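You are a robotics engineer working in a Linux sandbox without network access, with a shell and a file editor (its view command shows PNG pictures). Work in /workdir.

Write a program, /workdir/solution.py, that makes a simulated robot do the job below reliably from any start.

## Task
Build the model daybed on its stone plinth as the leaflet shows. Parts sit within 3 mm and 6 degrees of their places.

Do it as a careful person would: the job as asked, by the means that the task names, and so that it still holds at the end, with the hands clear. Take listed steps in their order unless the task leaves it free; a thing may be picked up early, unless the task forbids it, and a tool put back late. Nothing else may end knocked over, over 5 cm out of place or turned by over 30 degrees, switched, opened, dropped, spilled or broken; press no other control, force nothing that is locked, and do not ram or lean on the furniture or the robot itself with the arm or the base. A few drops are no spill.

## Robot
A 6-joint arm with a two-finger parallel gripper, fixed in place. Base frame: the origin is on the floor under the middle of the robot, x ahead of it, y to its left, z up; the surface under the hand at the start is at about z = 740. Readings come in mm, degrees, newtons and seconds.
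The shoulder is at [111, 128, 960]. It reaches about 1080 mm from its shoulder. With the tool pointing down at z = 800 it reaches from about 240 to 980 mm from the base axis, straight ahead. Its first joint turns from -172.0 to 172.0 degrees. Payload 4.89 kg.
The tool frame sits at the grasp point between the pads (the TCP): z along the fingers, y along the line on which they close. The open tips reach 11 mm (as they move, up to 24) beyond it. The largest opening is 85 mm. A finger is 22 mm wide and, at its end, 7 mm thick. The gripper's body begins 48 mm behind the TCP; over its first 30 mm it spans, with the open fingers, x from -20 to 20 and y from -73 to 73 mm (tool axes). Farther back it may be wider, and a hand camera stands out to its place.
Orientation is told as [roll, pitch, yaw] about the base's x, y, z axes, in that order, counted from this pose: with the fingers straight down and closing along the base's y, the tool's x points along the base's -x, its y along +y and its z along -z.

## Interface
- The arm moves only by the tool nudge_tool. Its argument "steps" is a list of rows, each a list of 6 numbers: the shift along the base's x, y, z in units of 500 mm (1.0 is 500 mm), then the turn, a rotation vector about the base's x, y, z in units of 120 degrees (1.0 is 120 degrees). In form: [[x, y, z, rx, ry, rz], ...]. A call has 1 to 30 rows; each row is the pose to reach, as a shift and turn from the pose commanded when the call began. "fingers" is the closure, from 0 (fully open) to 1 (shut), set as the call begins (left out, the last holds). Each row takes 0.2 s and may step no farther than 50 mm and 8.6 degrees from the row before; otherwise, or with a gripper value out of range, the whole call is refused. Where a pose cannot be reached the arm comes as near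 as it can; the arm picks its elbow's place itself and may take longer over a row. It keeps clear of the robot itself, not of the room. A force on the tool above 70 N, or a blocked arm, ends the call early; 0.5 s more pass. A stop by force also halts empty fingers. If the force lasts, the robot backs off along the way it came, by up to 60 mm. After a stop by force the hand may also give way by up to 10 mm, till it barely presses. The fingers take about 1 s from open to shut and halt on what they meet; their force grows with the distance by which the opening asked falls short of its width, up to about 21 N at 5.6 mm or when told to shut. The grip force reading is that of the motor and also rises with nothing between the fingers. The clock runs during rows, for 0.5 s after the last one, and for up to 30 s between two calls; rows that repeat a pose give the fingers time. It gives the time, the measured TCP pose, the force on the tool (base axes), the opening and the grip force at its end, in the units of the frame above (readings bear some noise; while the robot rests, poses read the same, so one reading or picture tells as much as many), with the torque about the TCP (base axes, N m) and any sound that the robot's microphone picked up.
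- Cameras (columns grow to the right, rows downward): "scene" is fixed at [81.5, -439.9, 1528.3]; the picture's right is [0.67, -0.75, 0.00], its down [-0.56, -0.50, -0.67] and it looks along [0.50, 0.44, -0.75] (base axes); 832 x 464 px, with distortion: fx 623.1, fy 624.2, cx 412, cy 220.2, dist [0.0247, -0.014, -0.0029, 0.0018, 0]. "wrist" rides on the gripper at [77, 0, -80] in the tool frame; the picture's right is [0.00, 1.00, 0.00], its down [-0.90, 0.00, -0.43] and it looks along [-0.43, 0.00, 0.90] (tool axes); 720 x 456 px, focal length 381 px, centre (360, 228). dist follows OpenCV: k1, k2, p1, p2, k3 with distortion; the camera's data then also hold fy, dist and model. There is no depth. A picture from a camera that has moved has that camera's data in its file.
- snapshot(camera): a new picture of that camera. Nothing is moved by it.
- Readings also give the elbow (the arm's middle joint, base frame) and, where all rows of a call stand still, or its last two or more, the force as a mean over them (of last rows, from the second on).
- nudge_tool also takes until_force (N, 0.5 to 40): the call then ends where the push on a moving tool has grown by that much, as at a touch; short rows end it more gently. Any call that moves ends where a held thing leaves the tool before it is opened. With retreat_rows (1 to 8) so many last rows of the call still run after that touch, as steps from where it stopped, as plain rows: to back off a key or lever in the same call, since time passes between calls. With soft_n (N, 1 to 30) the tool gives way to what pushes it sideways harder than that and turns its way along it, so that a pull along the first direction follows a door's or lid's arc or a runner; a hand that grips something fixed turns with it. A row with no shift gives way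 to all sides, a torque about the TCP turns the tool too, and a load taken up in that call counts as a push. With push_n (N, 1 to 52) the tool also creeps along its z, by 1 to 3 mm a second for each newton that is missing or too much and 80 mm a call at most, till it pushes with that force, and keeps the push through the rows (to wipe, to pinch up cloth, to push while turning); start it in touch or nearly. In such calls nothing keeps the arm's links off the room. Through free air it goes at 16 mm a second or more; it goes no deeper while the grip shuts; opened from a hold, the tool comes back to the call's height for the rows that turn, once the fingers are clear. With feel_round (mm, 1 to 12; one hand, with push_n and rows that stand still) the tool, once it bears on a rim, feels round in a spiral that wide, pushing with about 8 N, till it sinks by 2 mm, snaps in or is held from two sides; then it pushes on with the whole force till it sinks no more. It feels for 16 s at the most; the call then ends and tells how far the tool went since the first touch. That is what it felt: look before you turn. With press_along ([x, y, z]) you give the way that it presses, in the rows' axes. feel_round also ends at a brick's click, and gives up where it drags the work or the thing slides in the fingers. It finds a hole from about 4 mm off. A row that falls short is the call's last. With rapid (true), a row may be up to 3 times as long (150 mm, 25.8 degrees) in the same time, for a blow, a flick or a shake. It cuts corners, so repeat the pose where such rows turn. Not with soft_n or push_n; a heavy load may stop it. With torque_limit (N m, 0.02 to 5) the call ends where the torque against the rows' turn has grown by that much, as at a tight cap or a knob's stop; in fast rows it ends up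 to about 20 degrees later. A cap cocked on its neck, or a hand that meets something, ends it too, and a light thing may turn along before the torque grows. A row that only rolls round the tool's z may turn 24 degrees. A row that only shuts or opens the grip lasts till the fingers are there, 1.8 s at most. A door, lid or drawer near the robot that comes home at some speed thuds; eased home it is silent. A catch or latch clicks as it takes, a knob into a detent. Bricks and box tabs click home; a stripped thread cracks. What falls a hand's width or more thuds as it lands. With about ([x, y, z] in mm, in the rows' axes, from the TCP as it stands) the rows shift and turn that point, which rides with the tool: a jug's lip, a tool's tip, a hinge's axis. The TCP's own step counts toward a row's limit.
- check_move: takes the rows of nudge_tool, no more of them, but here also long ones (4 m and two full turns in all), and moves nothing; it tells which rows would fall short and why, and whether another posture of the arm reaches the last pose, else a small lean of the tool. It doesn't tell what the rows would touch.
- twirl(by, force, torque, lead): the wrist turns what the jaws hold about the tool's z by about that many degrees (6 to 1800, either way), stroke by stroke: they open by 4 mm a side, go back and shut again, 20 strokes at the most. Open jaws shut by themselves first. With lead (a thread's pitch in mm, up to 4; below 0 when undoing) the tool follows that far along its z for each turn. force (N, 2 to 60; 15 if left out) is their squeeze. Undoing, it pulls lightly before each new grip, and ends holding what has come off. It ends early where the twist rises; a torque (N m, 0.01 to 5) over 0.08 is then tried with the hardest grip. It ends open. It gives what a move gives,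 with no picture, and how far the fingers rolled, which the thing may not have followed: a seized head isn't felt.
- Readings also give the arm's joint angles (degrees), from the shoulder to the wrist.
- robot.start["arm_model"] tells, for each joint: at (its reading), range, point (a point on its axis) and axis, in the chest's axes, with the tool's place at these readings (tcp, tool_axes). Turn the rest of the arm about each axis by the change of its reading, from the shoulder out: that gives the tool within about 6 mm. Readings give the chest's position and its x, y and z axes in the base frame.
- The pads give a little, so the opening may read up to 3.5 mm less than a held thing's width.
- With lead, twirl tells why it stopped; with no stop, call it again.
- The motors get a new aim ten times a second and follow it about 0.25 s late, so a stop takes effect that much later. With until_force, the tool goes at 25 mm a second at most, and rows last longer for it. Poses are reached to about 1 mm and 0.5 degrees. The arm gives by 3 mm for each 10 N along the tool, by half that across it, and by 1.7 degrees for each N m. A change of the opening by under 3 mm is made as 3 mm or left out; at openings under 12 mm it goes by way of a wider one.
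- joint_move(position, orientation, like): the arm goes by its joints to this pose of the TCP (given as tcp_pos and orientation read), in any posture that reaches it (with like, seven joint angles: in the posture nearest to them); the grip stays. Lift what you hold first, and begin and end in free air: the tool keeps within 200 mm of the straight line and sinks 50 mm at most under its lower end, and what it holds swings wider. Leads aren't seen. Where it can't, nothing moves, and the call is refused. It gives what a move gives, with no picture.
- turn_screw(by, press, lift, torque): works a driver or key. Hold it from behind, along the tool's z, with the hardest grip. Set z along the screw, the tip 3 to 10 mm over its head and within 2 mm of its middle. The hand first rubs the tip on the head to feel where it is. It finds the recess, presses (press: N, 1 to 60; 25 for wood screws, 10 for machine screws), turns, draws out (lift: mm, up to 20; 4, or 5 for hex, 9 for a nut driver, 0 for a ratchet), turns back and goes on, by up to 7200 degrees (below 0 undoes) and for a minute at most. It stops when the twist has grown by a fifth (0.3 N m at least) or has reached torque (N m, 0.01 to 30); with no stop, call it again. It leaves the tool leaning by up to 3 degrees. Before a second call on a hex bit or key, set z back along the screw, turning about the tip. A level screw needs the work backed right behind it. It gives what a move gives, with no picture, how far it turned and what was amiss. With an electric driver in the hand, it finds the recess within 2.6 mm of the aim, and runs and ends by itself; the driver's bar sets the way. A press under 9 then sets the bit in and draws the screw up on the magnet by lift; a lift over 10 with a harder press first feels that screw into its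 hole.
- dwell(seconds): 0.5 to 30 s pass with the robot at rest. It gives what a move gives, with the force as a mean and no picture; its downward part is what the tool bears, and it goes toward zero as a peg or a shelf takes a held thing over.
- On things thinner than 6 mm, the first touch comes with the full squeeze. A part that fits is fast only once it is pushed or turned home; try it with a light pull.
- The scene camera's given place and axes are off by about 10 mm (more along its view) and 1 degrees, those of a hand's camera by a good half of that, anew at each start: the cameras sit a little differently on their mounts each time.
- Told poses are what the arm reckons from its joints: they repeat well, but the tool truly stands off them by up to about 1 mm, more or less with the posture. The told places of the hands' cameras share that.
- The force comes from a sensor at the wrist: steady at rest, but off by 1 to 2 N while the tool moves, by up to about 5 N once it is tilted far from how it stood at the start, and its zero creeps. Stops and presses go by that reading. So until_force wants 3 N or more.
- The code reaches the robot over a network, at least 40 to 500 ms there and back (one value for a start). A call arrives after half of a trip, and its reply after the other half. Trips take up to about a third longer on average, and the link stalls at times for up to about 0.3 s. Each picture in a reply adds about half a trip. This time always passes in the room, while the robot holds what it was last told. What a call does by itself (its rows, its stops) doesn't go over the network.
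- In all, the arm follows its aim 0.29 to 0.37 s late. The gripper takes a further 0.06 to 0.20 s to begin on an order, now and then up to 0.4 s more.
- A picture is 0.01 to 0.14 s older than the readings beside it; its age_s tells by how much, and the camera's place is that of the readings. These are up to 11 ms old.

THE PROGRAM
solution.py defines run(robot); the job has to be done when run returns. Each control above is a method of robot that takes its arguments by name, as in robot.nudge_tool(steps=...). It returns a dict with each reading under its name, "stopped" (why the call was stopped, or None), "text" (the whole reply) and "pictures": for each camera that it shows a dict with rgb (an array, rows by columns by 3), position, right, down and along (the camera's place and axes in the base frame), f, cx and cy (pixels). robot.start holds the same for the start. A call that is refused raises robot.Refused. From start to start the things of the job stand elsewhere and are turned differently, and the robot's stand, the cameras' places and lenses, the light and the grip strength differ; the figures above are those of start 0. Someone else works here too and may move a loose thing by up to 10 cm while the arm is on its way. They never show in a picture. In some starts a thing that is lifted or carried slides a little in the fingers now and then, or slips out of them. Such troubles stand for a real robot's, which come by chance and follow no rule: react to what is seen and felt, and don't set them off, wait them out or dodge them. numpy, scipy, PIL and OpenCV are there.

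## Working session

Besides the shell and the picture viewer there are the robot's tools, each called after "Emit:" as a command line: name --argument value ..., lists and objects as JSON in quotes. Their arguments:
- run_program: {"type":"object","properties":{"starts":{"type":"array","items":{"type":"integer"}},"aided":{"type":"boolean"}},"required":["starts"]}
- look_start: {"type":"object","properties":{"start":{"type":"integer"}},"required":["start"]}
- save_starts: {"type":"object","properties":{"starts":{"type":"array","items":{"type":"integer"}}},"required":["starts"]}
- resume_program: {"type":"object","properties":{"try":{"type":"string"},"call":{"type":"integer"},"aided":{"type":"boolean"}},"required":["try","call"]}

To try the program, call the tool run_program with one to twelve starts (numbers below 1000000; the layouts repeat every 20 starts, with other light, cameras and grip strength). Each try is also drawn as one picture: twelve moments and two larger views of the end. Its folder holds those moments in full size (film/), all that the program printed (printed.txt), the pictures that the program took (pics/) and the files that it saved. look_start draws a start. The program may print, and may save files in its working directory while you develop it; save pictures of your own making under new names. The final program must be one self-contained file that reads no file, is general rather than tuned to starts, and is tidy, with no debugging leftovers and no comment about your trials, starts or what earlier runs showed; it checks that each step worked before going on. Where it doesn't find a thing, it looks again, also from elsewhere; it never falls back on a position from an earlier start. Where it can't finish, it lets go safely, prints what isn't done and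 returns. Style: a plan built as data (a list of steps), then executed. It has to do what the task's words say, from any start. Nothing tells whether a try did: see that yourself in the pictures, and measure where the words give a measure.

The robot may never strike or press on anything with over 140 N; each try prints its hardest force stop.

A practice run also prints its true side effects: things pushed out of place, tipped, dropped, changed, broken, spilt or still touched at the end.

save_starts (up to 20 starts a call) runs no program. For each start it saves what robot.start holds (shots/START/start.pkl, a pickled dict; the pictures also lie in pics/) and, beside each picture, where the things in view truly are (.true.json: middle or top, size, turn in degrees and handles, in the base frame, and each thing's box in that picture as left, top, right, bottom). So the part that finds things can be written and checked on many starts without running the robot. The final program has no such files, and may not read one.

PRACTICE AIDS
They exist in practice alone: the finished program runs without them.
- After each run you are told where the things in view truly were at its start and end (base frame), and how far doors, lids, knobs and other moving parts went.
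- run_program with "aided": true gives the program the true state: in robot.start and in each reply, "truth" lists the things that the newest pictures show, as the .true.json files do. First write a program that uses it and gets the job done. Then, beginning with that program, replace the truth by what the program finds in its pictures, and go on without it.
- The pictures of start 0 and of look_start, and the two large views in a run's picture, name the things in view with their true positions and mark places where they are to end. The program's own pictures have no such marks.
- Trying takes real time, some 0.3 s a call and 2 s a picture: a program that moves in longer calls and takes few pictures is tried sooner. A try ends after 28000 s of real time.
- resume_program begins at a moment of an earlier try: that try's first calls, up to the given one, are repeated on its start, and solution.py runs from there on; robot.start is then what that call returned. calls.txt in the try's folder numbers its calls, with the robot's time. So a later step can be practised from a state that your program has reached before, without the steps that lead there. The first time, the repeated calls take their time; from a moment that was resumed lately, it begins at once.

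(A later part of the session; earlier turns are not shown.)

```bash
cd /workdir && cat src/g_room.py src/h_grip.py
```

```text
# ---------------------------------------------------------------- the room

@dataclass(eq=False)
class Thing:
    """A part of the kit, where it is believed to be, and the step that has built it in."""
    kind: Kind
    pose: np.ndarray
    built: object = None

    @property
    def placed(self):
        return self.kind.solid, self.pose

    @property
    def middle(self):
        return carry(self.pose, self.kind.solid.middle)


class Room:
    """What is known of the bench and all that stands on it."""

    def __init__(self, plinth):
        self.plinth, self.bench = plinth, None
        self.holders, self.clutter, self.things = [], [], []

    def solids(self, *without):
        return ([(PLINTH, self.plinth)] * (self.plinth is not None) + self.holders + self.clutter
                + [thing.placed for thing in self.things if thing not in without])

    def loose(self, kind=None):
        return [thing for thing in self.things if not thing.built and kind in (None, thing.kind)]

    def missing(self, kind):
        return kind.count - sum(thing.kind is kind for thing in self.things)

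    def open_steps(self, plan):
        return [step for step in plan if not any(thing.built is step for thing in self.things)]

    def seat_of(self, step):
        """Where a step's part belongs; for one that goes into the seat frame, by where that has come to lie."""
        frames = [t for t in self.things if t.built and t.built is not step and t.kind.solid is FRAME and step.depth]
        return (frames[0].pose @ inverse(frames[0].built.seat) if frames else self.plinth) @ step.seat

    def in_place(self, step, T, tolerance=2.0):
        """Is a pose near enough to a step's seat? No part can lie lower than that, whatever it seems."""
        seat = step.kind.nearest(self.seat_of(step), T)
        T = shifted(T, np.clip(seat[2, 3] - T[2, 3], 0, 3) * Z)
        return same_pose(step.kind, T, seat, tolerance, 8) and abs(step_between(seat, T)[5]) < np.radians(2 * tolerance)

    def engaged(self, step, T):
        """Must a part that seems to be at this pose be in its seat? Just beside it, a firm one stands higher."""
        seat, middle = self.seat_of(step), step.kind.solid.middle
        return step.firm and same_pose(step.kind, T, seat, 11, 14) and (carry(T, middle) - carry(seat, middle))[2] < 2.5

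    def reseat(self, thing, T):
        """Takes a built part's place and turn from a measured pose; its height is that of its seat."""
        thing.pose = levelled(shifted(T, (self.seat_of(thing.built) - T)[2, 3] * Z))

    def settled(self, kind, T):
        """A pose that all but stands in a holder or rests on the table, brought to that height."""
        for place in RACKED.get(kind.name, ()):
            if same_pose(kind, T, self.bench @ place, 6, 3):
                return pose((*T[:2, 3], TABLE + place[2, 3]), turn(Z, bearing(T[:3, 0])))
        gap = carry(T, kind.solid.corners)[:, 2].min() - TABLE
        return shifted(T, -gap * Z) if gap < 1.6 and np.abs(T[2, :3]).max() > 0.999 else T

    def on_plinth(self, thing):
        return bool(near_by(*thing.placed, [(PLINTH_SPACE, self.plinth)], 3))

    def least_likeness(self, thing):
        """Less will do for a soft part, and on the model, where a part is seen against its own colour."""
        return FAINT if thing.kind.soft or self.on_plinth(thing) else LIKELY

    def move_model(self, plinth):
        for thing in self.things:
            if thing.built:
                thing.pose = plinth @ inverse(self.plinth) @ thing.pose
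        self.plinth = plinth

    def chart(self, *without):
        return Relief(Grid((-300, -1200), (1300, 900), 4.0), self.solids(*without))

    def close_up(self, point, *without):
        return Relief(around(point, 270, 1.0), self.solids(*without))

    def on_bench(self, points):
        local = carry(inverse(self.bench), points)
        return ((local >= BENCH.min(0)) & (local <= BENCH.max(0)))[..., :2].all(-1)

    def free_places(self, thing, R, count=4):
        """Poses of a thing so turned, in each heading that fits, on a few roomy spots of the table within reach."""
        solid, chart = thing.kind.solid, self.chart(thing)
        points = chart.grid.points(*np.indices(chart.grid.shape))
        clearance = ndimage.distance_transform_edt((chart.layer(0) < TABLE + 1) & self.on_bench(points))
        spots = points[::3, ::3][clearance[::3, ::3] > 5]
        reach = np.hypot(spots[:, 0], spots[:, 1])
        poses = [resting(solid, turn(Z, yaw) @ R, (0, 0)) for yaw in range(0, 360, 30)]
        room = np.array([clearance[chart.grid.cells(spots[:, None] + carry(T, solid.skin(20.0)))].min(1)
                         for T in poses]) * chart.grid.cell
        merit = room.clip(0, 70).mean(0) - np.abs(reach - 620) / 12 - np.linalg.norm(spots - thing.middle, axis=1) / 60
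        merit[(reach < 380) | (reach > 880) | (np.abs(bearing(spots.T)) > 76) | (room.max(0) < 20)] = -np.inf
        places = []
        for _ in range(count):
            if np.isfinite(merit).any():
                best = merit.argmax()
                places += [shifted(T, spots[best] * (1, 1, 0)) for T, gap in zip(poses, room[:, best]) if gap > 12]
                merit[np.linalg.norm(spots - spots[best], axis=1) < 70] = -np.inf
        return places


def route(arm, chart, goal, body, hub, anyhow):
    """Poses that take a body up, across and down to a goal that is known to be free, as clear of all as may be.

    Where it is tight, the way bends toward the hub. If it must be gone `anyhow`, the least faulty one will do.
    """
    start, best = arm.aim, (np.inf, None)

    def raised(T, height, inward):
        return shifted(T, max(height - T[2, 3], 0) * Z + inward * unit((hub - T)[:3, 3] * (1, 1, 0)))

    def rise(T, via):
        """Straight up for the first bit, so that the hand is free before it moves aside."""
        return [T, shifted(T, min(via[2, 3] - T[2, 3], 30) * Z), via]

    low = min(start[2, 3], goal[2, 3])
    options = itertools.product(low + np.array([0, 40, 80, 130, 190, 260, 340]), *[(0, 70, 160)] * 2)
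    for height, out, back in sorted(options, key=lambda o: o[0] + o[1] + o[2]):
        cost = (height - low + out + back) / 100
        if cost >= best[0]:
            break
        up, down = rise(start, raised(start, height, out)), rise(goal, raised(goal, height, back))[::-1]
        if not (anyhow or arm.kin.reaches(np.array(up[1:] + down), chart, 0).all()):
            continue
        up, down = ([T for a, b in zip(leg, leg[1:]) if apart(a, b)[0] > 1 for T in straight(a, b)]
                    for leg in (up, down))
        first, last = raised(start, height, out), raised(goal, height, back)
        path = up + up[-1:] + arm.swing(first, last) + [last] * bool(down) + down
        poses = np.array(path)
        faults = (~arm.kin.reaches(poses, chart, 0)).sum()
        if anyhow or not faults:
            over_goal = np.abs(poses - goal)[:, :2].max((1, 2)) < 1e-3
            faults += ((chart.headroom(poses, body, 0) < 2) & ~over_goal).sum()
            cost += 0.6 * (chart.headroom(poses, body, 16) < 16).sum() + 20 * faults
            if cost < best[0] and (anyhow or not faults):
                best = cost, path
    return best[1]


# ---------------------------------------------------------------- choosing a grip

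HOVER = 60.0
STEEPEST = 62.0


@dataclass(eq=False)
class Grip:
    """The tool's pose in the frame of the part that it holds. In an `edgy` grip the part may swing round."""
    tool: np.ndarray
    width: float
    cost: float
    edgy: bool = False

    def holds(self, gap):
        return gap > 4 if self.edgy else abs(gap + 0.5 - self.width) < 3


@dataclass
class Move:
    """A thing, the grip to take it by and the pose to leave it in; it is let go `drop` above that."""
    cost: float
    thing: Thing
    grip: Grip
    goal: np.ndarray
    take_gap: float
    leave_gap: float
    drop: float


@functools.cache
def grips_of(kind, rough):
    """The grips, rough or not, in which the pads get a fair hold of a part."""
    solid, grips = kind.solid, []
    centre = solid.skin(3.0).mean(0)
    for pinch in [pinch for pinch in kind.pinches if pinch.rough == rough]:
        axes = turn(X, pinch.roll).T
        closing, (other, up) = axes[pinch.axis], np.delete(axes, pinch.axis, axis=0)
        width = np.ptp(pinch.faces)
        pads = np.array([(x, y, tip_reach(width) - z) for y in both(width / 2 - 1.3)
                         for x in np.arange(-10, 11, 2.0) for z in np.arange(0.5, 30)])
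        behind_tips = pads[:, 2] < tip_reach(width) - 2
        fingers = Solid(finger_pieces(round(width + 3))).skin(2.5)
        for lean, side in itertools.product(range(-180, 180, 10), (0, 180)):
            R = turn(closing, lean) @ np.array([np.cross(up, closing), closing, -up]).T @ turn(Z, side)
            for spot, height in itertools.product(pinch.spots, pinch.heights):
                tool = pose(np.mean(pinch.faces) * closing + spot * other + height * up - tip_reach(width) * R[:, 2], R)
                touching = solid.distance(carry(tool, pads)) < 0
                area, deep = (part.reshape(2, -1).sum(1).min() for part in (touching, touching & behind_tips))
                if area >= 7 and deep >= 2 and solid.distance(carry(tool, fingers)).min() > 0.8:
                    lever = np.linalg.norm(np.cross(carry(tool, pads[touching]).mean(0) - centre, closing))
                    facing = 0.004 * spot * (other @ R[:, 0])
                    grips.append(Grip(tool, width, pinch.cost + 12 / area + lever / 100 - facing))
    return grips


def edgy_grips(thing, relief):
    """Grips on whatever edges a part offers as it lies, where friction will hold them."""
    solid, grips = thing.kind.solid, []
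    points = carry(thing.pose, np.vstack([solid.skin(2.0), solid.edge_samples()[0]]))
    yaws = bearing(thing.pose[:3, :3] @ solid.lengthwise) + np.arange(0, 360, 45 if solid.radius < 45 else 90)
    for yaw, lean, roll in itertools.product(yaws, mirrored(0, 20, 40), mirrored(0, 10, 20, 35)):
        R = upright(np.zeros(3), yaw, lean)[:3, :3] @ turn(X, roll)
        local = points @ R
        for x in np.arange(local[:, 0].min(), local[:, 0].max(), 9):
            strip = local[np.abs(local[:, 0] - x) < 11]
            for tip in strip[:, 2].min() + np.arange(4, min(np.ptp(strip[:, 2]) + 4, 36), 1.5):
                held = strip[strip[:, 2] < tip]
                low, high = held[:, 1].min(), held[:, 1].max()
                tips = np.array([(x + dx, y, tip) for dx in both(11) for y in (low - 7, low, high, high + 7)])
                if relief.over(tips @ R.T, 0).min() < 1 or high - low > 76:
                    break
                inner = held[(held[:, 2] < tip - 1.5) & (np.abs(held[:, 0] - x) < 9.5)]
                a, b = (inner[np.abs(inner[:, 1] - side) < 0.4][:, ::2] for side in (low, high))
                if len(a) and len(b) and high - low > 5:
                    askew = np.degrees(np.arctan2(np.linalg.norm(a[:, None] - b, axis=2).min(), high - low))
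                    tool = pose(R @ (x, (low + high) / 2, tip - tip_reach(high - low)), R)
                    bite = tip - max(a[:, 1].min(), b[:, 1].min())
                    cost = askew / 15 + abs(x - local[:, 0].mean()) / 30 + 2 / bite
                    grips += [Grip(inverse(thing.pose) @ tool, high - low, cost, True)] * int(askew < 28)
    return grips


def way_out(tool):
    """The way nearest to straight up in which the open jaws can leave a part; also for a stack of poses."""
    closing = tool[..., :3, 1]
    return unit(Z - closing * closing[..., 2:])


def reach_cost(kin, chart, tools, fine=False):
    """The cost of having the tool at these poses and over them; infinite where the arm can't.

    Upright tools with level jaws cost least. For `fine` work the camera has to look down from above.
    """
    tilt = np.degrees(np.arccos(np.clip(-tools[:, 2, 2], -1, 1)))
    allowed = (tilt < 36) & (tools[:, 2, 0] > -0.35) if fine else tilt < STEEPEST
    for rise in (0, HOVER + 15):
        lifted = tools.copy()
        lifted[:, :3, 3] += rise * way_out(tools)
        allowed &= kin.reaches(lifted, chart)
    q = kin.solve(lifted)[0]
    cost = ((tilt / 35) ** 2 + tilt / 50 + np.abs(tools[:, 2, 1])
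            + ramp(-q[:, 2], -35, -12) + 0.4 * ramp(np.abs(q[:, 5]), 120, 169))
    return np.where(allowed, cost, np.inf)


def jaw_room(relief, solid, T, grip, spares):
    """The cheapest opening at which the hand can come down on a part or leave it: (cost, opening)."""
    tool = T @ grip.tool
    way = way_out(tool)
    passed = [shifted(tool, rise * way) for rise in ((0,) if way[2] > 0.995 else (0, 12, 30, HOVER))]
    shut = relief.tightness(tool, hand_skin(round(grip.width)))
    best = np.inf, None
    for spare, cost in spares:
        gap = min(round(grip.width + spare), 85)
        if shut + cost < best[0]:
            cost += max(shut, *(relief.tightness(P, hand_skin(gap)) for P in passed))
            hand = carry(grip.tool, hand_skin(gap, 4.0))
            hand = hand[np.linalg.norm(hand - solid.middle, axis=1) < solid.radius + 45]
            if cost < best[0] and all(solid.distance(hand + rise * way @ T[:3, :3]).min() > 0.8
                                      for rise in (0, 6, 14, 26, 40)):
                best = cost, gap
    return best


TAKING, LEAVING = ((18, 0), (12, 0.15), (7, 0.5)), ((12, 0), (6, 0.2))


def plan_move(kin, room, thing, goals, drops=(0,), without=(), limit=np.inf, rough=None):
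    """The best way to bring a thing to one of some poses, or None. Things in `without` count as gone.

    If it need not be done finely, the `rough` grips that may be used as well are given.
    """
    solid, grips = thing.kind.solid, grips_of(thing.kind, False) + (rough or [])
    tools, chart = np.array([grip.tool for grip in grips]), room.chart(thing, *without)
    costs = reach_cost(kin, chart, thing.pose @ tools) + [grip.cost for grip in grips]
    usable = np.flatnonzero(np.isfinite(costs))
    if not len(usable) or not len(goals):
        return None
    costs = costs[usable, None] + np.array([reach_cost(kin, chart, goal @ tools[usable], rough is None)
                                            for goal in goals]).T

    @functools.cache
    def relief(x, y):
        return room.close_up(np.array([x, y]), thing, *without)

    @functools.cache
    def taking(grip):
        return jaw_room(relief(*thing.middle[:2]), solid, thing.pose, grip, TAKING)

    best = None
    for index in np.argsort(costs, axis=None):
        row, column = np.unravel_index(index, costs.shape)
        grip, goal = grips[usable[row]], goals[column]
        if costs[row, column] >= limit:
            break
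        take_cost, take_gap = taking(grip)
        for drop in drops:
            cost = costs[row, column] + take_cost + 0.4 * drop
            if cost < limit:
                there = relief(*np.round(carry(goal, solid.middle)[:2], -1))
                leave_cost, leave_gap = jaw_room(there, solid, shifted(goal, drop * Z), grip, LEAVING)
                if cost + leave_cost < limit:
                    limit = cost + leave_cost
                    best = Move(limit, thing, grip, goal, take_gap, leave_gap, drop)
    return best


def plan_parking(kin, room, thing, without=()):
    """A way to put a thing on a perch or a free spot, if may be so that it can be got further from there."""
    kind = thing.kind
    step = thing.built or next(step for step in room.open_steps(PLAN) if step.kind is kind)
    seats, gone = kind.twins(room.seat_of(step)), [thing, *without, *filter(room.on_plinth, room.loose())]
    others = [solid for solid in room.solids(thing, *without) if solid[0] not in HOLDERS]
    drops, rough = (0, 5, 10, 15) if kind.perches else (0,), grips_of(kind, True)
    better = [T for T, rest in (room.bench @ np.array(perch) for perch in kind.perches)
              if not near_by(kind.solid, T, others, 10)
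              and plan_move(kin, room, Thing(kind, rest), seats, step.drops, gone)]
    move, fallback = plan_move(kin, room, thing, better, drops, without, rough=rough), None
    if move:
        return move
    for R in kind.parks:
        stage = goals = room.free_places(thing, R)
        while move := plan_move(kin, room, thing, goals, drops, without, rough=rough):
            parked, fallback = Thing(kind, move.goal), fallback or move
            if (plan_move(kin, room, parked, seats, step.drops, gone)
                    or plan_move(kin, room, parked, better, drops, gone, rough=rough)):
                return move
            goals = [T for T in goals if apart(T, move.goal)[1] > 1]
        better += stage
    return fallback


def plan_rescue(kin, room, thing, without=()):
    """A way to take a thing anyhow and lay it on a free spot, tipped so that it falls toward its best side.

    Not for a firmly seated one: pulled askew it would jam, and lift the model.
    """
    kind, R = thing.kind, thing.pose[:3, :3]
    if thing.built and thing.built.firm:
        return None
    grips = grips_of(kind, True) + edgy_grips(thing, room.close_up(thing.middle, thing, *without))
    best = max((kind.parks[0][2] * (s, s, 1) for s in (-1, 1)), key=lambda up: up @ R[2])
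    axis = unit(np.cross(best, R[2]) + 0.02 * kind.solid.lengthwise)
    wrong = np.degrees(np.arccos(np.clip(best @ R[2], -1, 1)))
    for angle in sorted({min(wrong, most) for most in (100, 58, 35, 0)}, reverse=True):
        goals = room.free_places(thing, R @ turn(axis, angle), 3)
        if move := plan_move(kin, room, thing, goals, (0, 5, 10), without, rough=grips):
            return move
    return None


def stance(hand, way, lean, camera, low, high):
    """A pose for a push: the hand reaches down to `low` over the table, and under `high` its front is at the origin."""
    R = turn(np.cross(Z, way), lean) @ turn(Z, bearing(way) + camera) @ DOWN
    points = hand @ R.T
    height = low - points[:, 2].min()
    return pose((TABLE + height) * Z - (points[points[:, 2] + height < high] @ way).max() * way, R)


def sweep_cost(kin, chart, relief, hand, start, shift):
    swept = np.array([shifted(start, t * shift) for t in np.linspace(0, 1, 3 + int(np.linalg.norm(shift) / 50) * 4)])
    return reach_cost(kin, chart, swept).max() + max(relief.tightness(T, hand) for T in swept)


def plan_shove(kin, room, thing):
    """A way to bring a flat thing sideways into the clear with the open finger tips, or None.

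    They push it from behind or, where there is no room for that, drag a long one by its top. Given
    are the tool's first pose, its shift, the opening, and whether it drags.
    """
    solid, relief, chart = thing.kind.solid, room.close_up(thing.middle, thing), room.chart(thing)
    (end, side, top), best = solid.high, (np.inf, None)
    gap = min(round(0.8 * end), 70)
    hand, manners = hand_skin(gap), (False, True) if end > 50 else (False,)
    if top > 16 or slope(thing.pose[:3, 2]) > 5:
        return None
    for drags, way, lean, camera, length in itertools.product(
            manners, both(unit(thing.pose[:3, 1] * (1, 1, 0))), (0, 15, 25, 35, 45), (0, 180), (20, 30, 45)):
        start = shifted(stance(hand, way, lean, camera, top if drags else 2.5, top + drags),
                        thing.middle * (1, 1, 0) + (8 if drags else -side - 3) * way)
        there = shifted(thing.pose, length * way)
        cost = (sweep_cost(kin, chart, relief, hand, start, (length + 3) * way)
                + relief.tightness(shifted(there, 2 * Z), solid.skin(4.0)) + 3 * drags - length / 200)
        if cost < best[0]:
            cost += min(grip.cost + jaw_room(relief, solid, there, grip, TAKING)[0]
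                        for grip in grips_of(thing.kind, False) if grip.tool[2, 2] < -0.999)
            if cost < best[0]:
                best = cost, (start, length * way, gap, drags)
    return best[1]


def plan_push(kin, room, thing):
    """A shove lengthwise that brings a thing out of a gutter to where it can be taken, or None."""
    solid, relief, chart = thing.kind.solid, room.close_up(thing.middle, thing), room.chart(thing)
    hand, body = hand_skin(10), carry(thing.pose, solid.skin(2.0))
    low, high = body[:, 2].min() - TABLE, body[:, 2].max() - TABLE
    if room.on_plinth(thing) or plan_parking(kin, room, thing):
        return None
    for length, way in itertools.product((30, 60, 90), both(heading(bearing(thing.pose[:3, :3] @ solid.lengthwise)))):
        rear, front = (body[body @ end > (body @ end).max() - 3] for end in (-way, way))
        starts = [shifted(stance(hand, way, lean, camera, low + 2.5, high), rear.mean(0) * (1, 1, 0) - 4 * way)
                  for lean in mirrored(0, 20, 40) for camera in (0, 180)]
        costs = [sweep_cost(kin, chart, relief, hand, start, (length + 3) * way) for start in starts]
        free = relief.over(front + np.arange(3, length + 6, 3)[:, None, None] * way, 0).min() > -1
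        there = Thing(thing.kind, shifted(thing.pose, length * way))
        if free and np.isfinite(min(costs)) and plan_parking(kin, room, there, [thing]):
            return starts[np.argmin(costs)], length * way, 10, False
    return None
```

```bash
cd /workdir && cat src/k_hands.py
```

```text
# Offsets along and across a part by which the way into its seat is felt for, one go after another.
NUDGES = [(0, 0), (0, 0), (-2, 0), (2, 0), (0, -1.2), (0, 1.2)]


class Hands:
    """Takes things, puts them in and pushes them, checking each act."""

    def __init__(self, eyes):
        self.eyes, self.arm, self.room = eyes, eyes.arm, eyes.room
        self.move, self.source, self.clearness = None, None, 0.0
        self.hold, self.seen = None, None

    def rise(self, height, opening=None, way=Z):
        arm = self.arm
        start = shifted(arm.aim, min(height, 14) * way)
        return arm.follow(straight(arm.aim, start, 7) + straight(start, shifted(arm.aim, height * way), 30), opening)

    def trim(self, wanted):
        """Takes out what the joints' friction left of a move, arriving from above."""
        arm = self.arm
        aim = stepped(arm.aim, step_between(arm.pose, wanted))
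        arm.follow(straight(arm.aim, shifted(aim, 3 * Z)) + [aim, aim])

    def lower(self, target, free, force=5.0):
        """Goes down to a pose, feeling its way for the last bit. Returns how far short it ends."""
        arm, way = self.arm, way_out(target)
        above = shifted(target, min(free, (arm.pose - target)[:3, 3] @ way) * way)
        if apart(arm.pose, above)[0] > 1 and not arm.line(above, 25, rest=1):
            raise Moved('the hand was stopped on its way down', target[:3, 3])
        if np.linalg.norm(np.cross((above - arm.pose)[:3, 3], way)) > 0.9:
            self.trim(above)
        return self.press(target, force)

    def press(self, target, force):
        """Goes on down as far as a pose, or till it bears. Returns how far short that is, with the arm's give."""
        arm, way = self.arm, way_out(target)
        before = arm.force
        arm.line(shifted(arm.aim, (target - arm.pose)[:3, 3] @ way * way), 3.0, until_force=force)
        return (arm.pose - target)[:3, 3] @ way + GIVE * max((arm.force - before) @ way - 1.5, 0)

    def confirm(self, thing):
        """Checks from above that a thing is where it was believed to be, and refines its pose."""
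        room, kind, views = self.room, thing.kind, [self.arm.look()]
        others = near_by(*thing.placed, room.solids(thing))
        starts = [thing.pose] if kind.rail else kind.flips(thing.pose)
        T, score = refit(alone(kind.solid), starts, views, SLIDING, others)
        distance, angle = apart(T, thing.pose)
        log('    confirm', step_between(thing.pose, T)[:3], angle, score)  #DBG
        if score < room.least_likeness(thing):
            raise Moved(f'the {kind.name} is not where it was', thing.middle)
        thing.pose = T
        if distance > 3 or angle > 5:
            raise Trouble(f'the {kind.name} lies a little differently')

    def take(self, move):
        """Takes a thing. A grip that fails counts as a worse one from then on."""
        arm, thing, grip = self.arm, move.thing, move.grip
        way = way_out(thing.pose @ grip.tool)
        self.eyes.travel(shifted(thing.pose @ grip.tool, HOVER * way), move.take_gap)
        self.confirm(thing)
        grip.cost += 1
        target = thing.pose @ grip.tool
        tips = (carry(target, hand_skin(move.take_gap)) @ way).min()
        short = self.lower(target, (carry(thing.pose, thing.kind.solid.corners) @ way).max() - tips + 5)
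        if short > 3:
            self.rise(HOVER, way=way)
            raise Moved(f'the fingers met something over the {thing.kind.name}', thing.middle)
        if arm.reply['stopped']:
            arm.line(shifted(arm.aim, 1.5 * way))
        arm.follow([arm.aim] * 2, 0)
        error = step_between(np.eye(4), inverse(arm.pose) @ target)
        log('    took', 'short', short, 'error', error[:3], 'gap', arm.gap, 'force', arm.force)  #DBG
        self.move, self.source, thing.built = move, arm.pose, None
        self.hold = self.seen = stepped(np.eye(4), error * (1, 0, 1, 0, 1, 0)) @ inverse(grip.tool)
        self.check_hold()
        grip.cost -= 1
        self.rise(HOVER)
        self.check_hold()
        self.clearness = 0.6
        self.clearness = self.sight_held(arm.look(), 0.0)

    def check_hold(self):
        """What has turned in the fingers is laid down where it is, and like what has fallen it must be found anew."""
        arm, move = self.arm, self.move
        if not move.grip.holds(arm.gap):
            lifted, opening = apart(arm.pose, self.source)[0] > 5, max(move.take_gap, arm.gap + 6)
            if lifted and arm.gap > 4:
                self.sink()
            thing, self.move = move.thing, None
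            thing.pose = arm.pose @ self.hold
            point = thing.middle
            log('  !lost', thing.kind.name, point, 'goal', move.goal[:3, 3], 'gap', arm.gap)  #DBG
            if np.linalg.norm((thing.pose - move.goal)[:2, 3]) < 15:
                thing.pose = move.goal
            else:
                self.room.things.remove(thing)
            if arm.gap > 4 or not lifted:
                arm.follow([arm.aim] * 2, opening)
            self.rise(HOVER, opening, way_out(arm.pose))
            raise Moved(f'the {thing.kind.name} is not in the fingers', point)

    def sight_held(self, view, doubt=0.06):
        """Measures how the held thing sits between the pads.

        It may sink and tip there at any time. As the background can mislead, a change has to fit the
        better the greater it is, and any other shift is only believed if it fits better by the `doubt`.
        Of a rail held by its faces, the pose `seen` goes into the `hold` only as far as it is clearly tipped.
        """
        thing, grip, kind = self.move.thing, self.move.grip, self.move.thing.kind
        thing.pose = view.tool @ self.hold
        if kind.soft or grip.edgy:
            return 0.0
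        view, closing, doubt = view.crowded(), view.tool[:3, 1], doubt + kind.doubt
        level = unit(np.cross(closing, -Z))
        tips = pose(carry(view.tool, tip_reach(grip.width) * Z), np.array([level, closing, np.cross(level, closing)]).T)
        group = [(kind.solid, inverse(tips) @ view.tool @ self.seen)]
        others = near_by(BODY, view.tool, self.room.solids(thing), 60)
        axes = np.kron(np.eye(2), tips[:3, :3])
        sinking, shifting = (axes @ stiffness(*spread) @ axes.T for spread in (
            ((0.03, 0.03, 2), (0.02, 3, 0.02)), ((1.5, 0.5, 1.5), (0.4, 3, 0.4))))
        before = likeness(group, tips, [view], others)
        T, score = refit(group, [tips], [view], sinking, others)
        if score < self.clearness - 0.15:
            starts = [tips @ pose(sunk * Z, turn(Y, tipped)) for sunk in (0, 3, 7) for tipped in (0, -6, 6, -15, 15)]
            T, score = refit(group, starts, [view], sinking, others)
        starts = [T @ pose(by * X) for by in ((0, -4, 4, -8, 8) if kind.solid.radius > 50 else (0,))]
        other, other_score = refit(group, starts, [view], shifting, others)
        if other_score > score + doubt:
            T, score = other, other_score
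        log('    held', step_between(np.eye(4), inverse(tips) @ T) * (1, 1, 1, 57, 57, 57), before, score, other_score)  #DBG
        if score > max(before + doubt / 4 + 0.015 * max(sum(apart(tips, T)) - 2, 0), LIKELY):
            self.seen = inverse(view.tool) @ T @ group[0][1]
        if not kind.rail or grip.width > 10:
            self.hold = self.seen
        elif apart(self.hold, self.seen)[1] > 3:
            pivot = pose(tip_reach(grip.width) * Z)
            self.hold = pivot @ pose(R=(self.seen @ inverse(self.hold))[:3, :3]) @ inverse(pivot) @ self.hold
        thing.pose = view.tool @ self.hold
        return max(score, before)

    def carry_to(self, goal):
        """Brings the held thing to a pose."""
        try:
            self.eyes.travel(goal @ inverse(self.hold), load=(self.move.thing, self.hold))
        finally:
            self.check_hold()

    def let_go(self, opening, height=HOVER):
        arm, thing = self.arm, self.move.thing
        thing.pose, self.move = arm.pose @ self.hold, None
        arm.follow([arm.aim] * 2, opening)
        self.rise(height, way=way_out(arm.pose))

    def set_down(self, goal, opening):
        """Stands the held thing on what is under this pose."""
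        way = way_out(goal @ inverse(self.hold))
        self.carry_to(shifted(goal, HOVER * way))
        self.sight_held(self.arm.look())
        self.lower(shifted(goal @ inverse(self.hold), -2 * way), 20, force=4.0)
        log('    set down', (self.arm.pose @ self.hold - goal)[:3, 3], self.arm.force)  #DBG
        self.let_go(opening)

    def sink(self):
        """Lowers the held thing on to whatever is under it, as far as the hand has room."""
        arm = self.arm
        hand = np.vstack([hand_skin(round(gap), 6.0) for gap in (arm.gap, self.move.take_gap)])
        free = self.room.chart(self.move.thing).headroom([arm.pose], hand, 6)[0]
        self.press(shifted(arm.pose, -max(free - 3, 0) * way_out(arm.pose)), 4.0)

    def line_up(self, seat, height, tolerance):
        """Brings the held thing to a height over its seat, by what the camera shows of both."""
        arm, thing = self.arm, self.move.thing
        corners = thing.kind.solid.corners
        for _ in range(4):
            view = arm.look()
            thing.pose = view.tool @ self.hold
            if not thing.kind.rail:
                self.sight_held(view)
            if not self.eyes.sight_model([view], thing):
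                raise Moved('the plinth is not where it was', None)
            wanted = shifted(self.room.plinth @ seat, height * Z)
            miss = (carry(wanted, corners) - carry(arm.pose @ self.hold, corners))[corners[:, 2] < 18]
            log('    miss', np.abs(miss).max(0))  #DBG
            if np.linalg.norm(miss[:, :2], axis=1).max() < tolerance:
                break
            if apart(wanted @ inverse(self.hold), self.move.goal @ self.move.grip.tool)[1] > 20:
                raise Trouble(f'the {thing.kind.name} has turned too far in the fingers')
            self.trim(wanted @ inverse(self.hold))
            self.check_hold()

    def approach(self, step, seat):
        """Brings the held thing over its seat. A rail is first looked at beside the model, against the table."""
        room, thing, seat = self.room, self.move.thing, shifted(seat, step.detour * Y)
        goal = room.plinth @ seat
        clear = -room.close_up(goal[:3, 3], thing).headroom([goal], thing.kind.solid.skin(3.0), 6)[0]
        high = max(clear + 14, step.depth + 14, 24)
        if thing.kind.rail:
            self.carry_to(shifted(goal, high * Z + 35 * np.sign(seat[:3, 3] @ seat[:3, 1]) * goal[:3, 1]))
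            self.sight_held(self.arm.look())
        self.carry_to(shifted(goal, high * Z))
        self.line_up(seat, high, 2.0)

    def try_seat(self, step, seat, beyond, nudge):
        """One go at lowering the held thing to a pose, or a little beyond it. Returns how far short it ends."""
        arm, room = self.arm, self.room
        low = max(step.depth + 4 + 3 * step.kind.rail - (seat[2, 3] - step.place[2]), 4)
        above = room.plinth @ shifted(seat, (0, step.detour, low)) @ inverse(self.hold)
        arm.line(above, 4.0, rest=1, until_force=6)
        self.check_hold()
        if arm.pose[2, 3] > above[2, 3] + 2:
            log('    in: blocked', arm.pose[2, 3] - above[2, 3])  #DBG
            return low + arm.pose[2, 3] - above[2, 3]
        self.line_up(seat, low, 0.6)
        if any(nudge):
            arm.line(shifted(arm.aim, (room.plinth @ seat)[:3, :2] @ nudge), until_force=4)
        target = shifted(room.plinth @ seat @ inverse(self.hold), -beyond * Z)
        short = self.press(target, 9.0 if step.firm else 4.0) - beyond
        log('    in', 'short', short, 'force', arm.force, 'at', step_between(room.plinth @ seat, arm.pose @ self.hold) * (1, 1, 1, 57, 57, 57))  #DBG
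        self.check_hold()
        return short

    def enter(self, step, seat, beyond):
        """Lowers the held thing to a pose in the plinth's frame, feeling for the way in if it must."""
        for attempt, nudge in enumerate(NUDGES if step.depth else NUDGES[:2]):
            short = self.try_seat(step, seat, beyond, nudge)
            if short < step.slack:
                return short
            self.rise(max(step.depth + 8 - self.move.drop - short, 8))
            if not step.kind.rail:
                self.sight_held(self.arm.look())
            elif attempt % 2:
                self.approach(step, shifted(seat, -self.move.drop * Z))
        raise Moved(f'the {step.name} does not go in', self.move.goal[:3, 3])

    def fit_between(self, step, seat):
        """Lowers the held apron between its neighbours. Returns how far short it ends.

        If one end catches on an edge it tips, and is next tried nearer to its other end; if it stands on the
        pins, nearer to the middle; if it stops on a shoulder, farther outward. Half way down and level, it only
        binds: let go, it centres itself.
        """
        along = outward = 0.0
        for _ in NUDGES:
            aim = shifted(seat @ pose(along * X), outward * unit(seat[:3, 3] * Y))
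            short = self.try_seat(step, aim, 3.0, (0, 0))
            if short < step.slack:
                return short
            self.sight_held(self.arm.look())
            tipped = 90 - slope(self.move.thing.pose[:3, 0])
            log('    tipped', tipped, along, outward)  #DBG
            if abs(tipped) > 1.5:
                along = np.clip(along - np.copysign(0.8, tipped), -1.3, 1.3)
            elif short > 9.5:
                along /= 3
            elif short > 6:
                return short
            outward = 0.5 * (short < 6)
            self.rise(max(step.depth + 8 - short, 8))
        raise Moved(f'the {step.name} does not go in', self.move.goal[:3, 3])

    def slide(self, way):
        """Moves the held thing along till it meets something."""
        self.arm.line(shifted(self.arm.aim, way), 0.8, until_force=3.5)
        log('    slid', (inverse(self.room.plinth) @ self.arm.pose @ self.hold)[:3, 3], self.arm.force, bool(self.arm.reply['stopped']))  #DBG
        self.check_hold()

    def tuck_in(self, step, seat):
        """Dips the held pad's far end into the frame and up against it, so that the other end clears the rim."""
        arm, half = self.arm, step.kind.solid.high[0]
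        held_at = inverse(self.hold)[0, 3]
        lead = -np.copysign(1, held_at)
        end = pose(lead * half * X)
        tipped = end @ pose(R=turn(Y, lead * np.degrees(4.8 / (half + abs(held_at))))) @ inverse(end)
        self.enter(step, shifted(seat @ pose((-2.5 * lead, 0, 1)) @ tipped, -step.aside * Y), 0.0)
        self.slide(4.5 * lead * (self.room.plinth @ seat)[:3, 0])
        if step.aside:
            arm.line(arm.aim @ self.hold @ inverse(tipped) @ inverse(self.hold), 2.0, rest=1, until_force=5)
            self.slide(1.6 * step.aside * self.room.plinth[:3, 1])

    def put_in(self, step):
        """Lowers the held thing into its seat and lets go."""
        room, move = self.room, self.move
        thing, seat = move.thing, inverse(room.plinth) @ move.goal
        self.approach(step, seat)
        spot = np.zeros(3) if step.kind.rail else carry(inverse(self.hold), tip_reach(12) * Z)
        if step.tucked:
            self.tuck_in(step, seat)
            unsure = False
        else:
            short = (self.fit_between(step, seat) if step.snug
                     else self.enter(step, shifted(seat, move.drop * Z), 0.0 if move.drop else 3.0))
            unsure = step.depth and (short > 1.5 or step.kind.rail)
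        if step.spread:
            self.slide(step.spread * room.plinth[:3, 0] + Z)
        self.let_go(min(move.leave_gap, round(move.grip.width + step.spare)), 25 if unsure else HOVER)
        thing.pose, thing.built = room.plinth @ seat, step
        if unsure:
            self.press_home(thing, carry(thing.pose, spot))
        if step.tucked:
            self.bed_down(thing)

    def feel(self, thing, spot):
        """Presses on a part with the shut finger tips, and stays. Returns how much too high it stands there."""
        tool = shifted(self.arm.aim, spot - carry(self.arm.aim, tip_reach(12) * Z))
        top = around(spot, 6, 1.0).relief([thing.placed]).max()
        tool = shifted(tool, (top - carry(tool, hand_skin(0))[:, 2].min()) * Z)
        self.arm.line(shifted(tool, 20 * Z), rest=5, opening=0)
        short = self.lower(shifted(tool, -3 * Z), 12, force=7.0) - 3
        log('    pressed', short, self.arm.force)  #DBG
        return short

    def press_home(self, thing, spot):
        """Presses a part in. One that stays too high is looked at; a rail, which shows it poorly, is taken anew."""
        high, complaint = self.feel(thing, spot), f'the {thing.kind.name} stands proud'
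        self.rise(HOVER)
        if high > 3 and thing.kind.rail:
            thing.pose, thing.built = shifted(thing.pose, max(high, 5.5) * Z), None
            raise Trouble(complaint)
        if high > 3:
            raise Moved(complaint, thing.middle, thing)

    def reach_over(self, spot, way):
        """Brings the shut fingers over a spot, lined up with a direction or across it."""
        tools = np.array([upright(spot + HOVER * Z, bearing(way) + turned) for turned in (0, 90, -90)])
        self.eyes.travel(tools[self.arm.kin.reaches(tools, self.room.chart()).argmax()], 0)

    def make_sure(self, thing):
        """Checks by touch a part that seems to have come into its seat by itself."""
        if thing.built.tucked:
            self.bed_down(thing)
        elif thing.kind.rail:
            self.reach_over(thing.middle, thing.pose[:3, 0])
            self.press_home(thing, thing.middle)

    def bed_down(self, thing):
        """Feels a pad over both outer crossbars; pressed farther out, it would tip up.

        One that rides on a rim is rubbed inward and to both sides, till it drops in.
        """
        arm, (lengthwise, across) = self.arm, thing.pose[:3, :2].T
        for outward in (-lengthwise, lengthwise):
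            spot = thing.middle + BAR_X * outward
            self.reach_over(spot, outward)
            for size in (3, 4, 5):
                if self.feel(thing, spot) < 1.9:
                    self.rise(HOVER)
                    break
                pressed = shifted(arm.aim, -2 * Z)
                for inward, aside in ((0, 0), (1, 0), (1, -1), (1, 1)):
                    arm.line(shifted(pressed, size * (aside * across - inward * outward)), 1.0, rest=1)
                    log('    rub', (arm.pose - pressed)[:3, 3], arm.force)  #DBG
                self.rise(20)
            else:
                self.press_home(thing, spot)

    def shove(self, thing, start, way, opening, drags):
        arm = self.arm
        self.eyes.travel(shifted(start, HOVER * Z), opening)
        if self.lower(shifted(start, -2 * drags * Z), 22, force=4.0) < 2.5 + 2 * drags:
            if drags:
                arm.line(shifted(arm.aim, -2 * Z))
            log('    shoving', (arm.pose - start)[:3, 3], arm.force)  #DBG
            arm.line(shifted(arm.aim, way + 3 * (not drags) * unit(way)), 5.0, until_force=10)
            log('    shoved', (arm.pose - start)[:3, 3], arm.force)  #DBG
            arm.line(shifted(arm.aim, 4 * (Z if drags else -unit(way))))
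            thing.pose = shifted(thing.pose, way)
        self.rise(HOVER)
        self.eyes.look_again(thing.middle)
```

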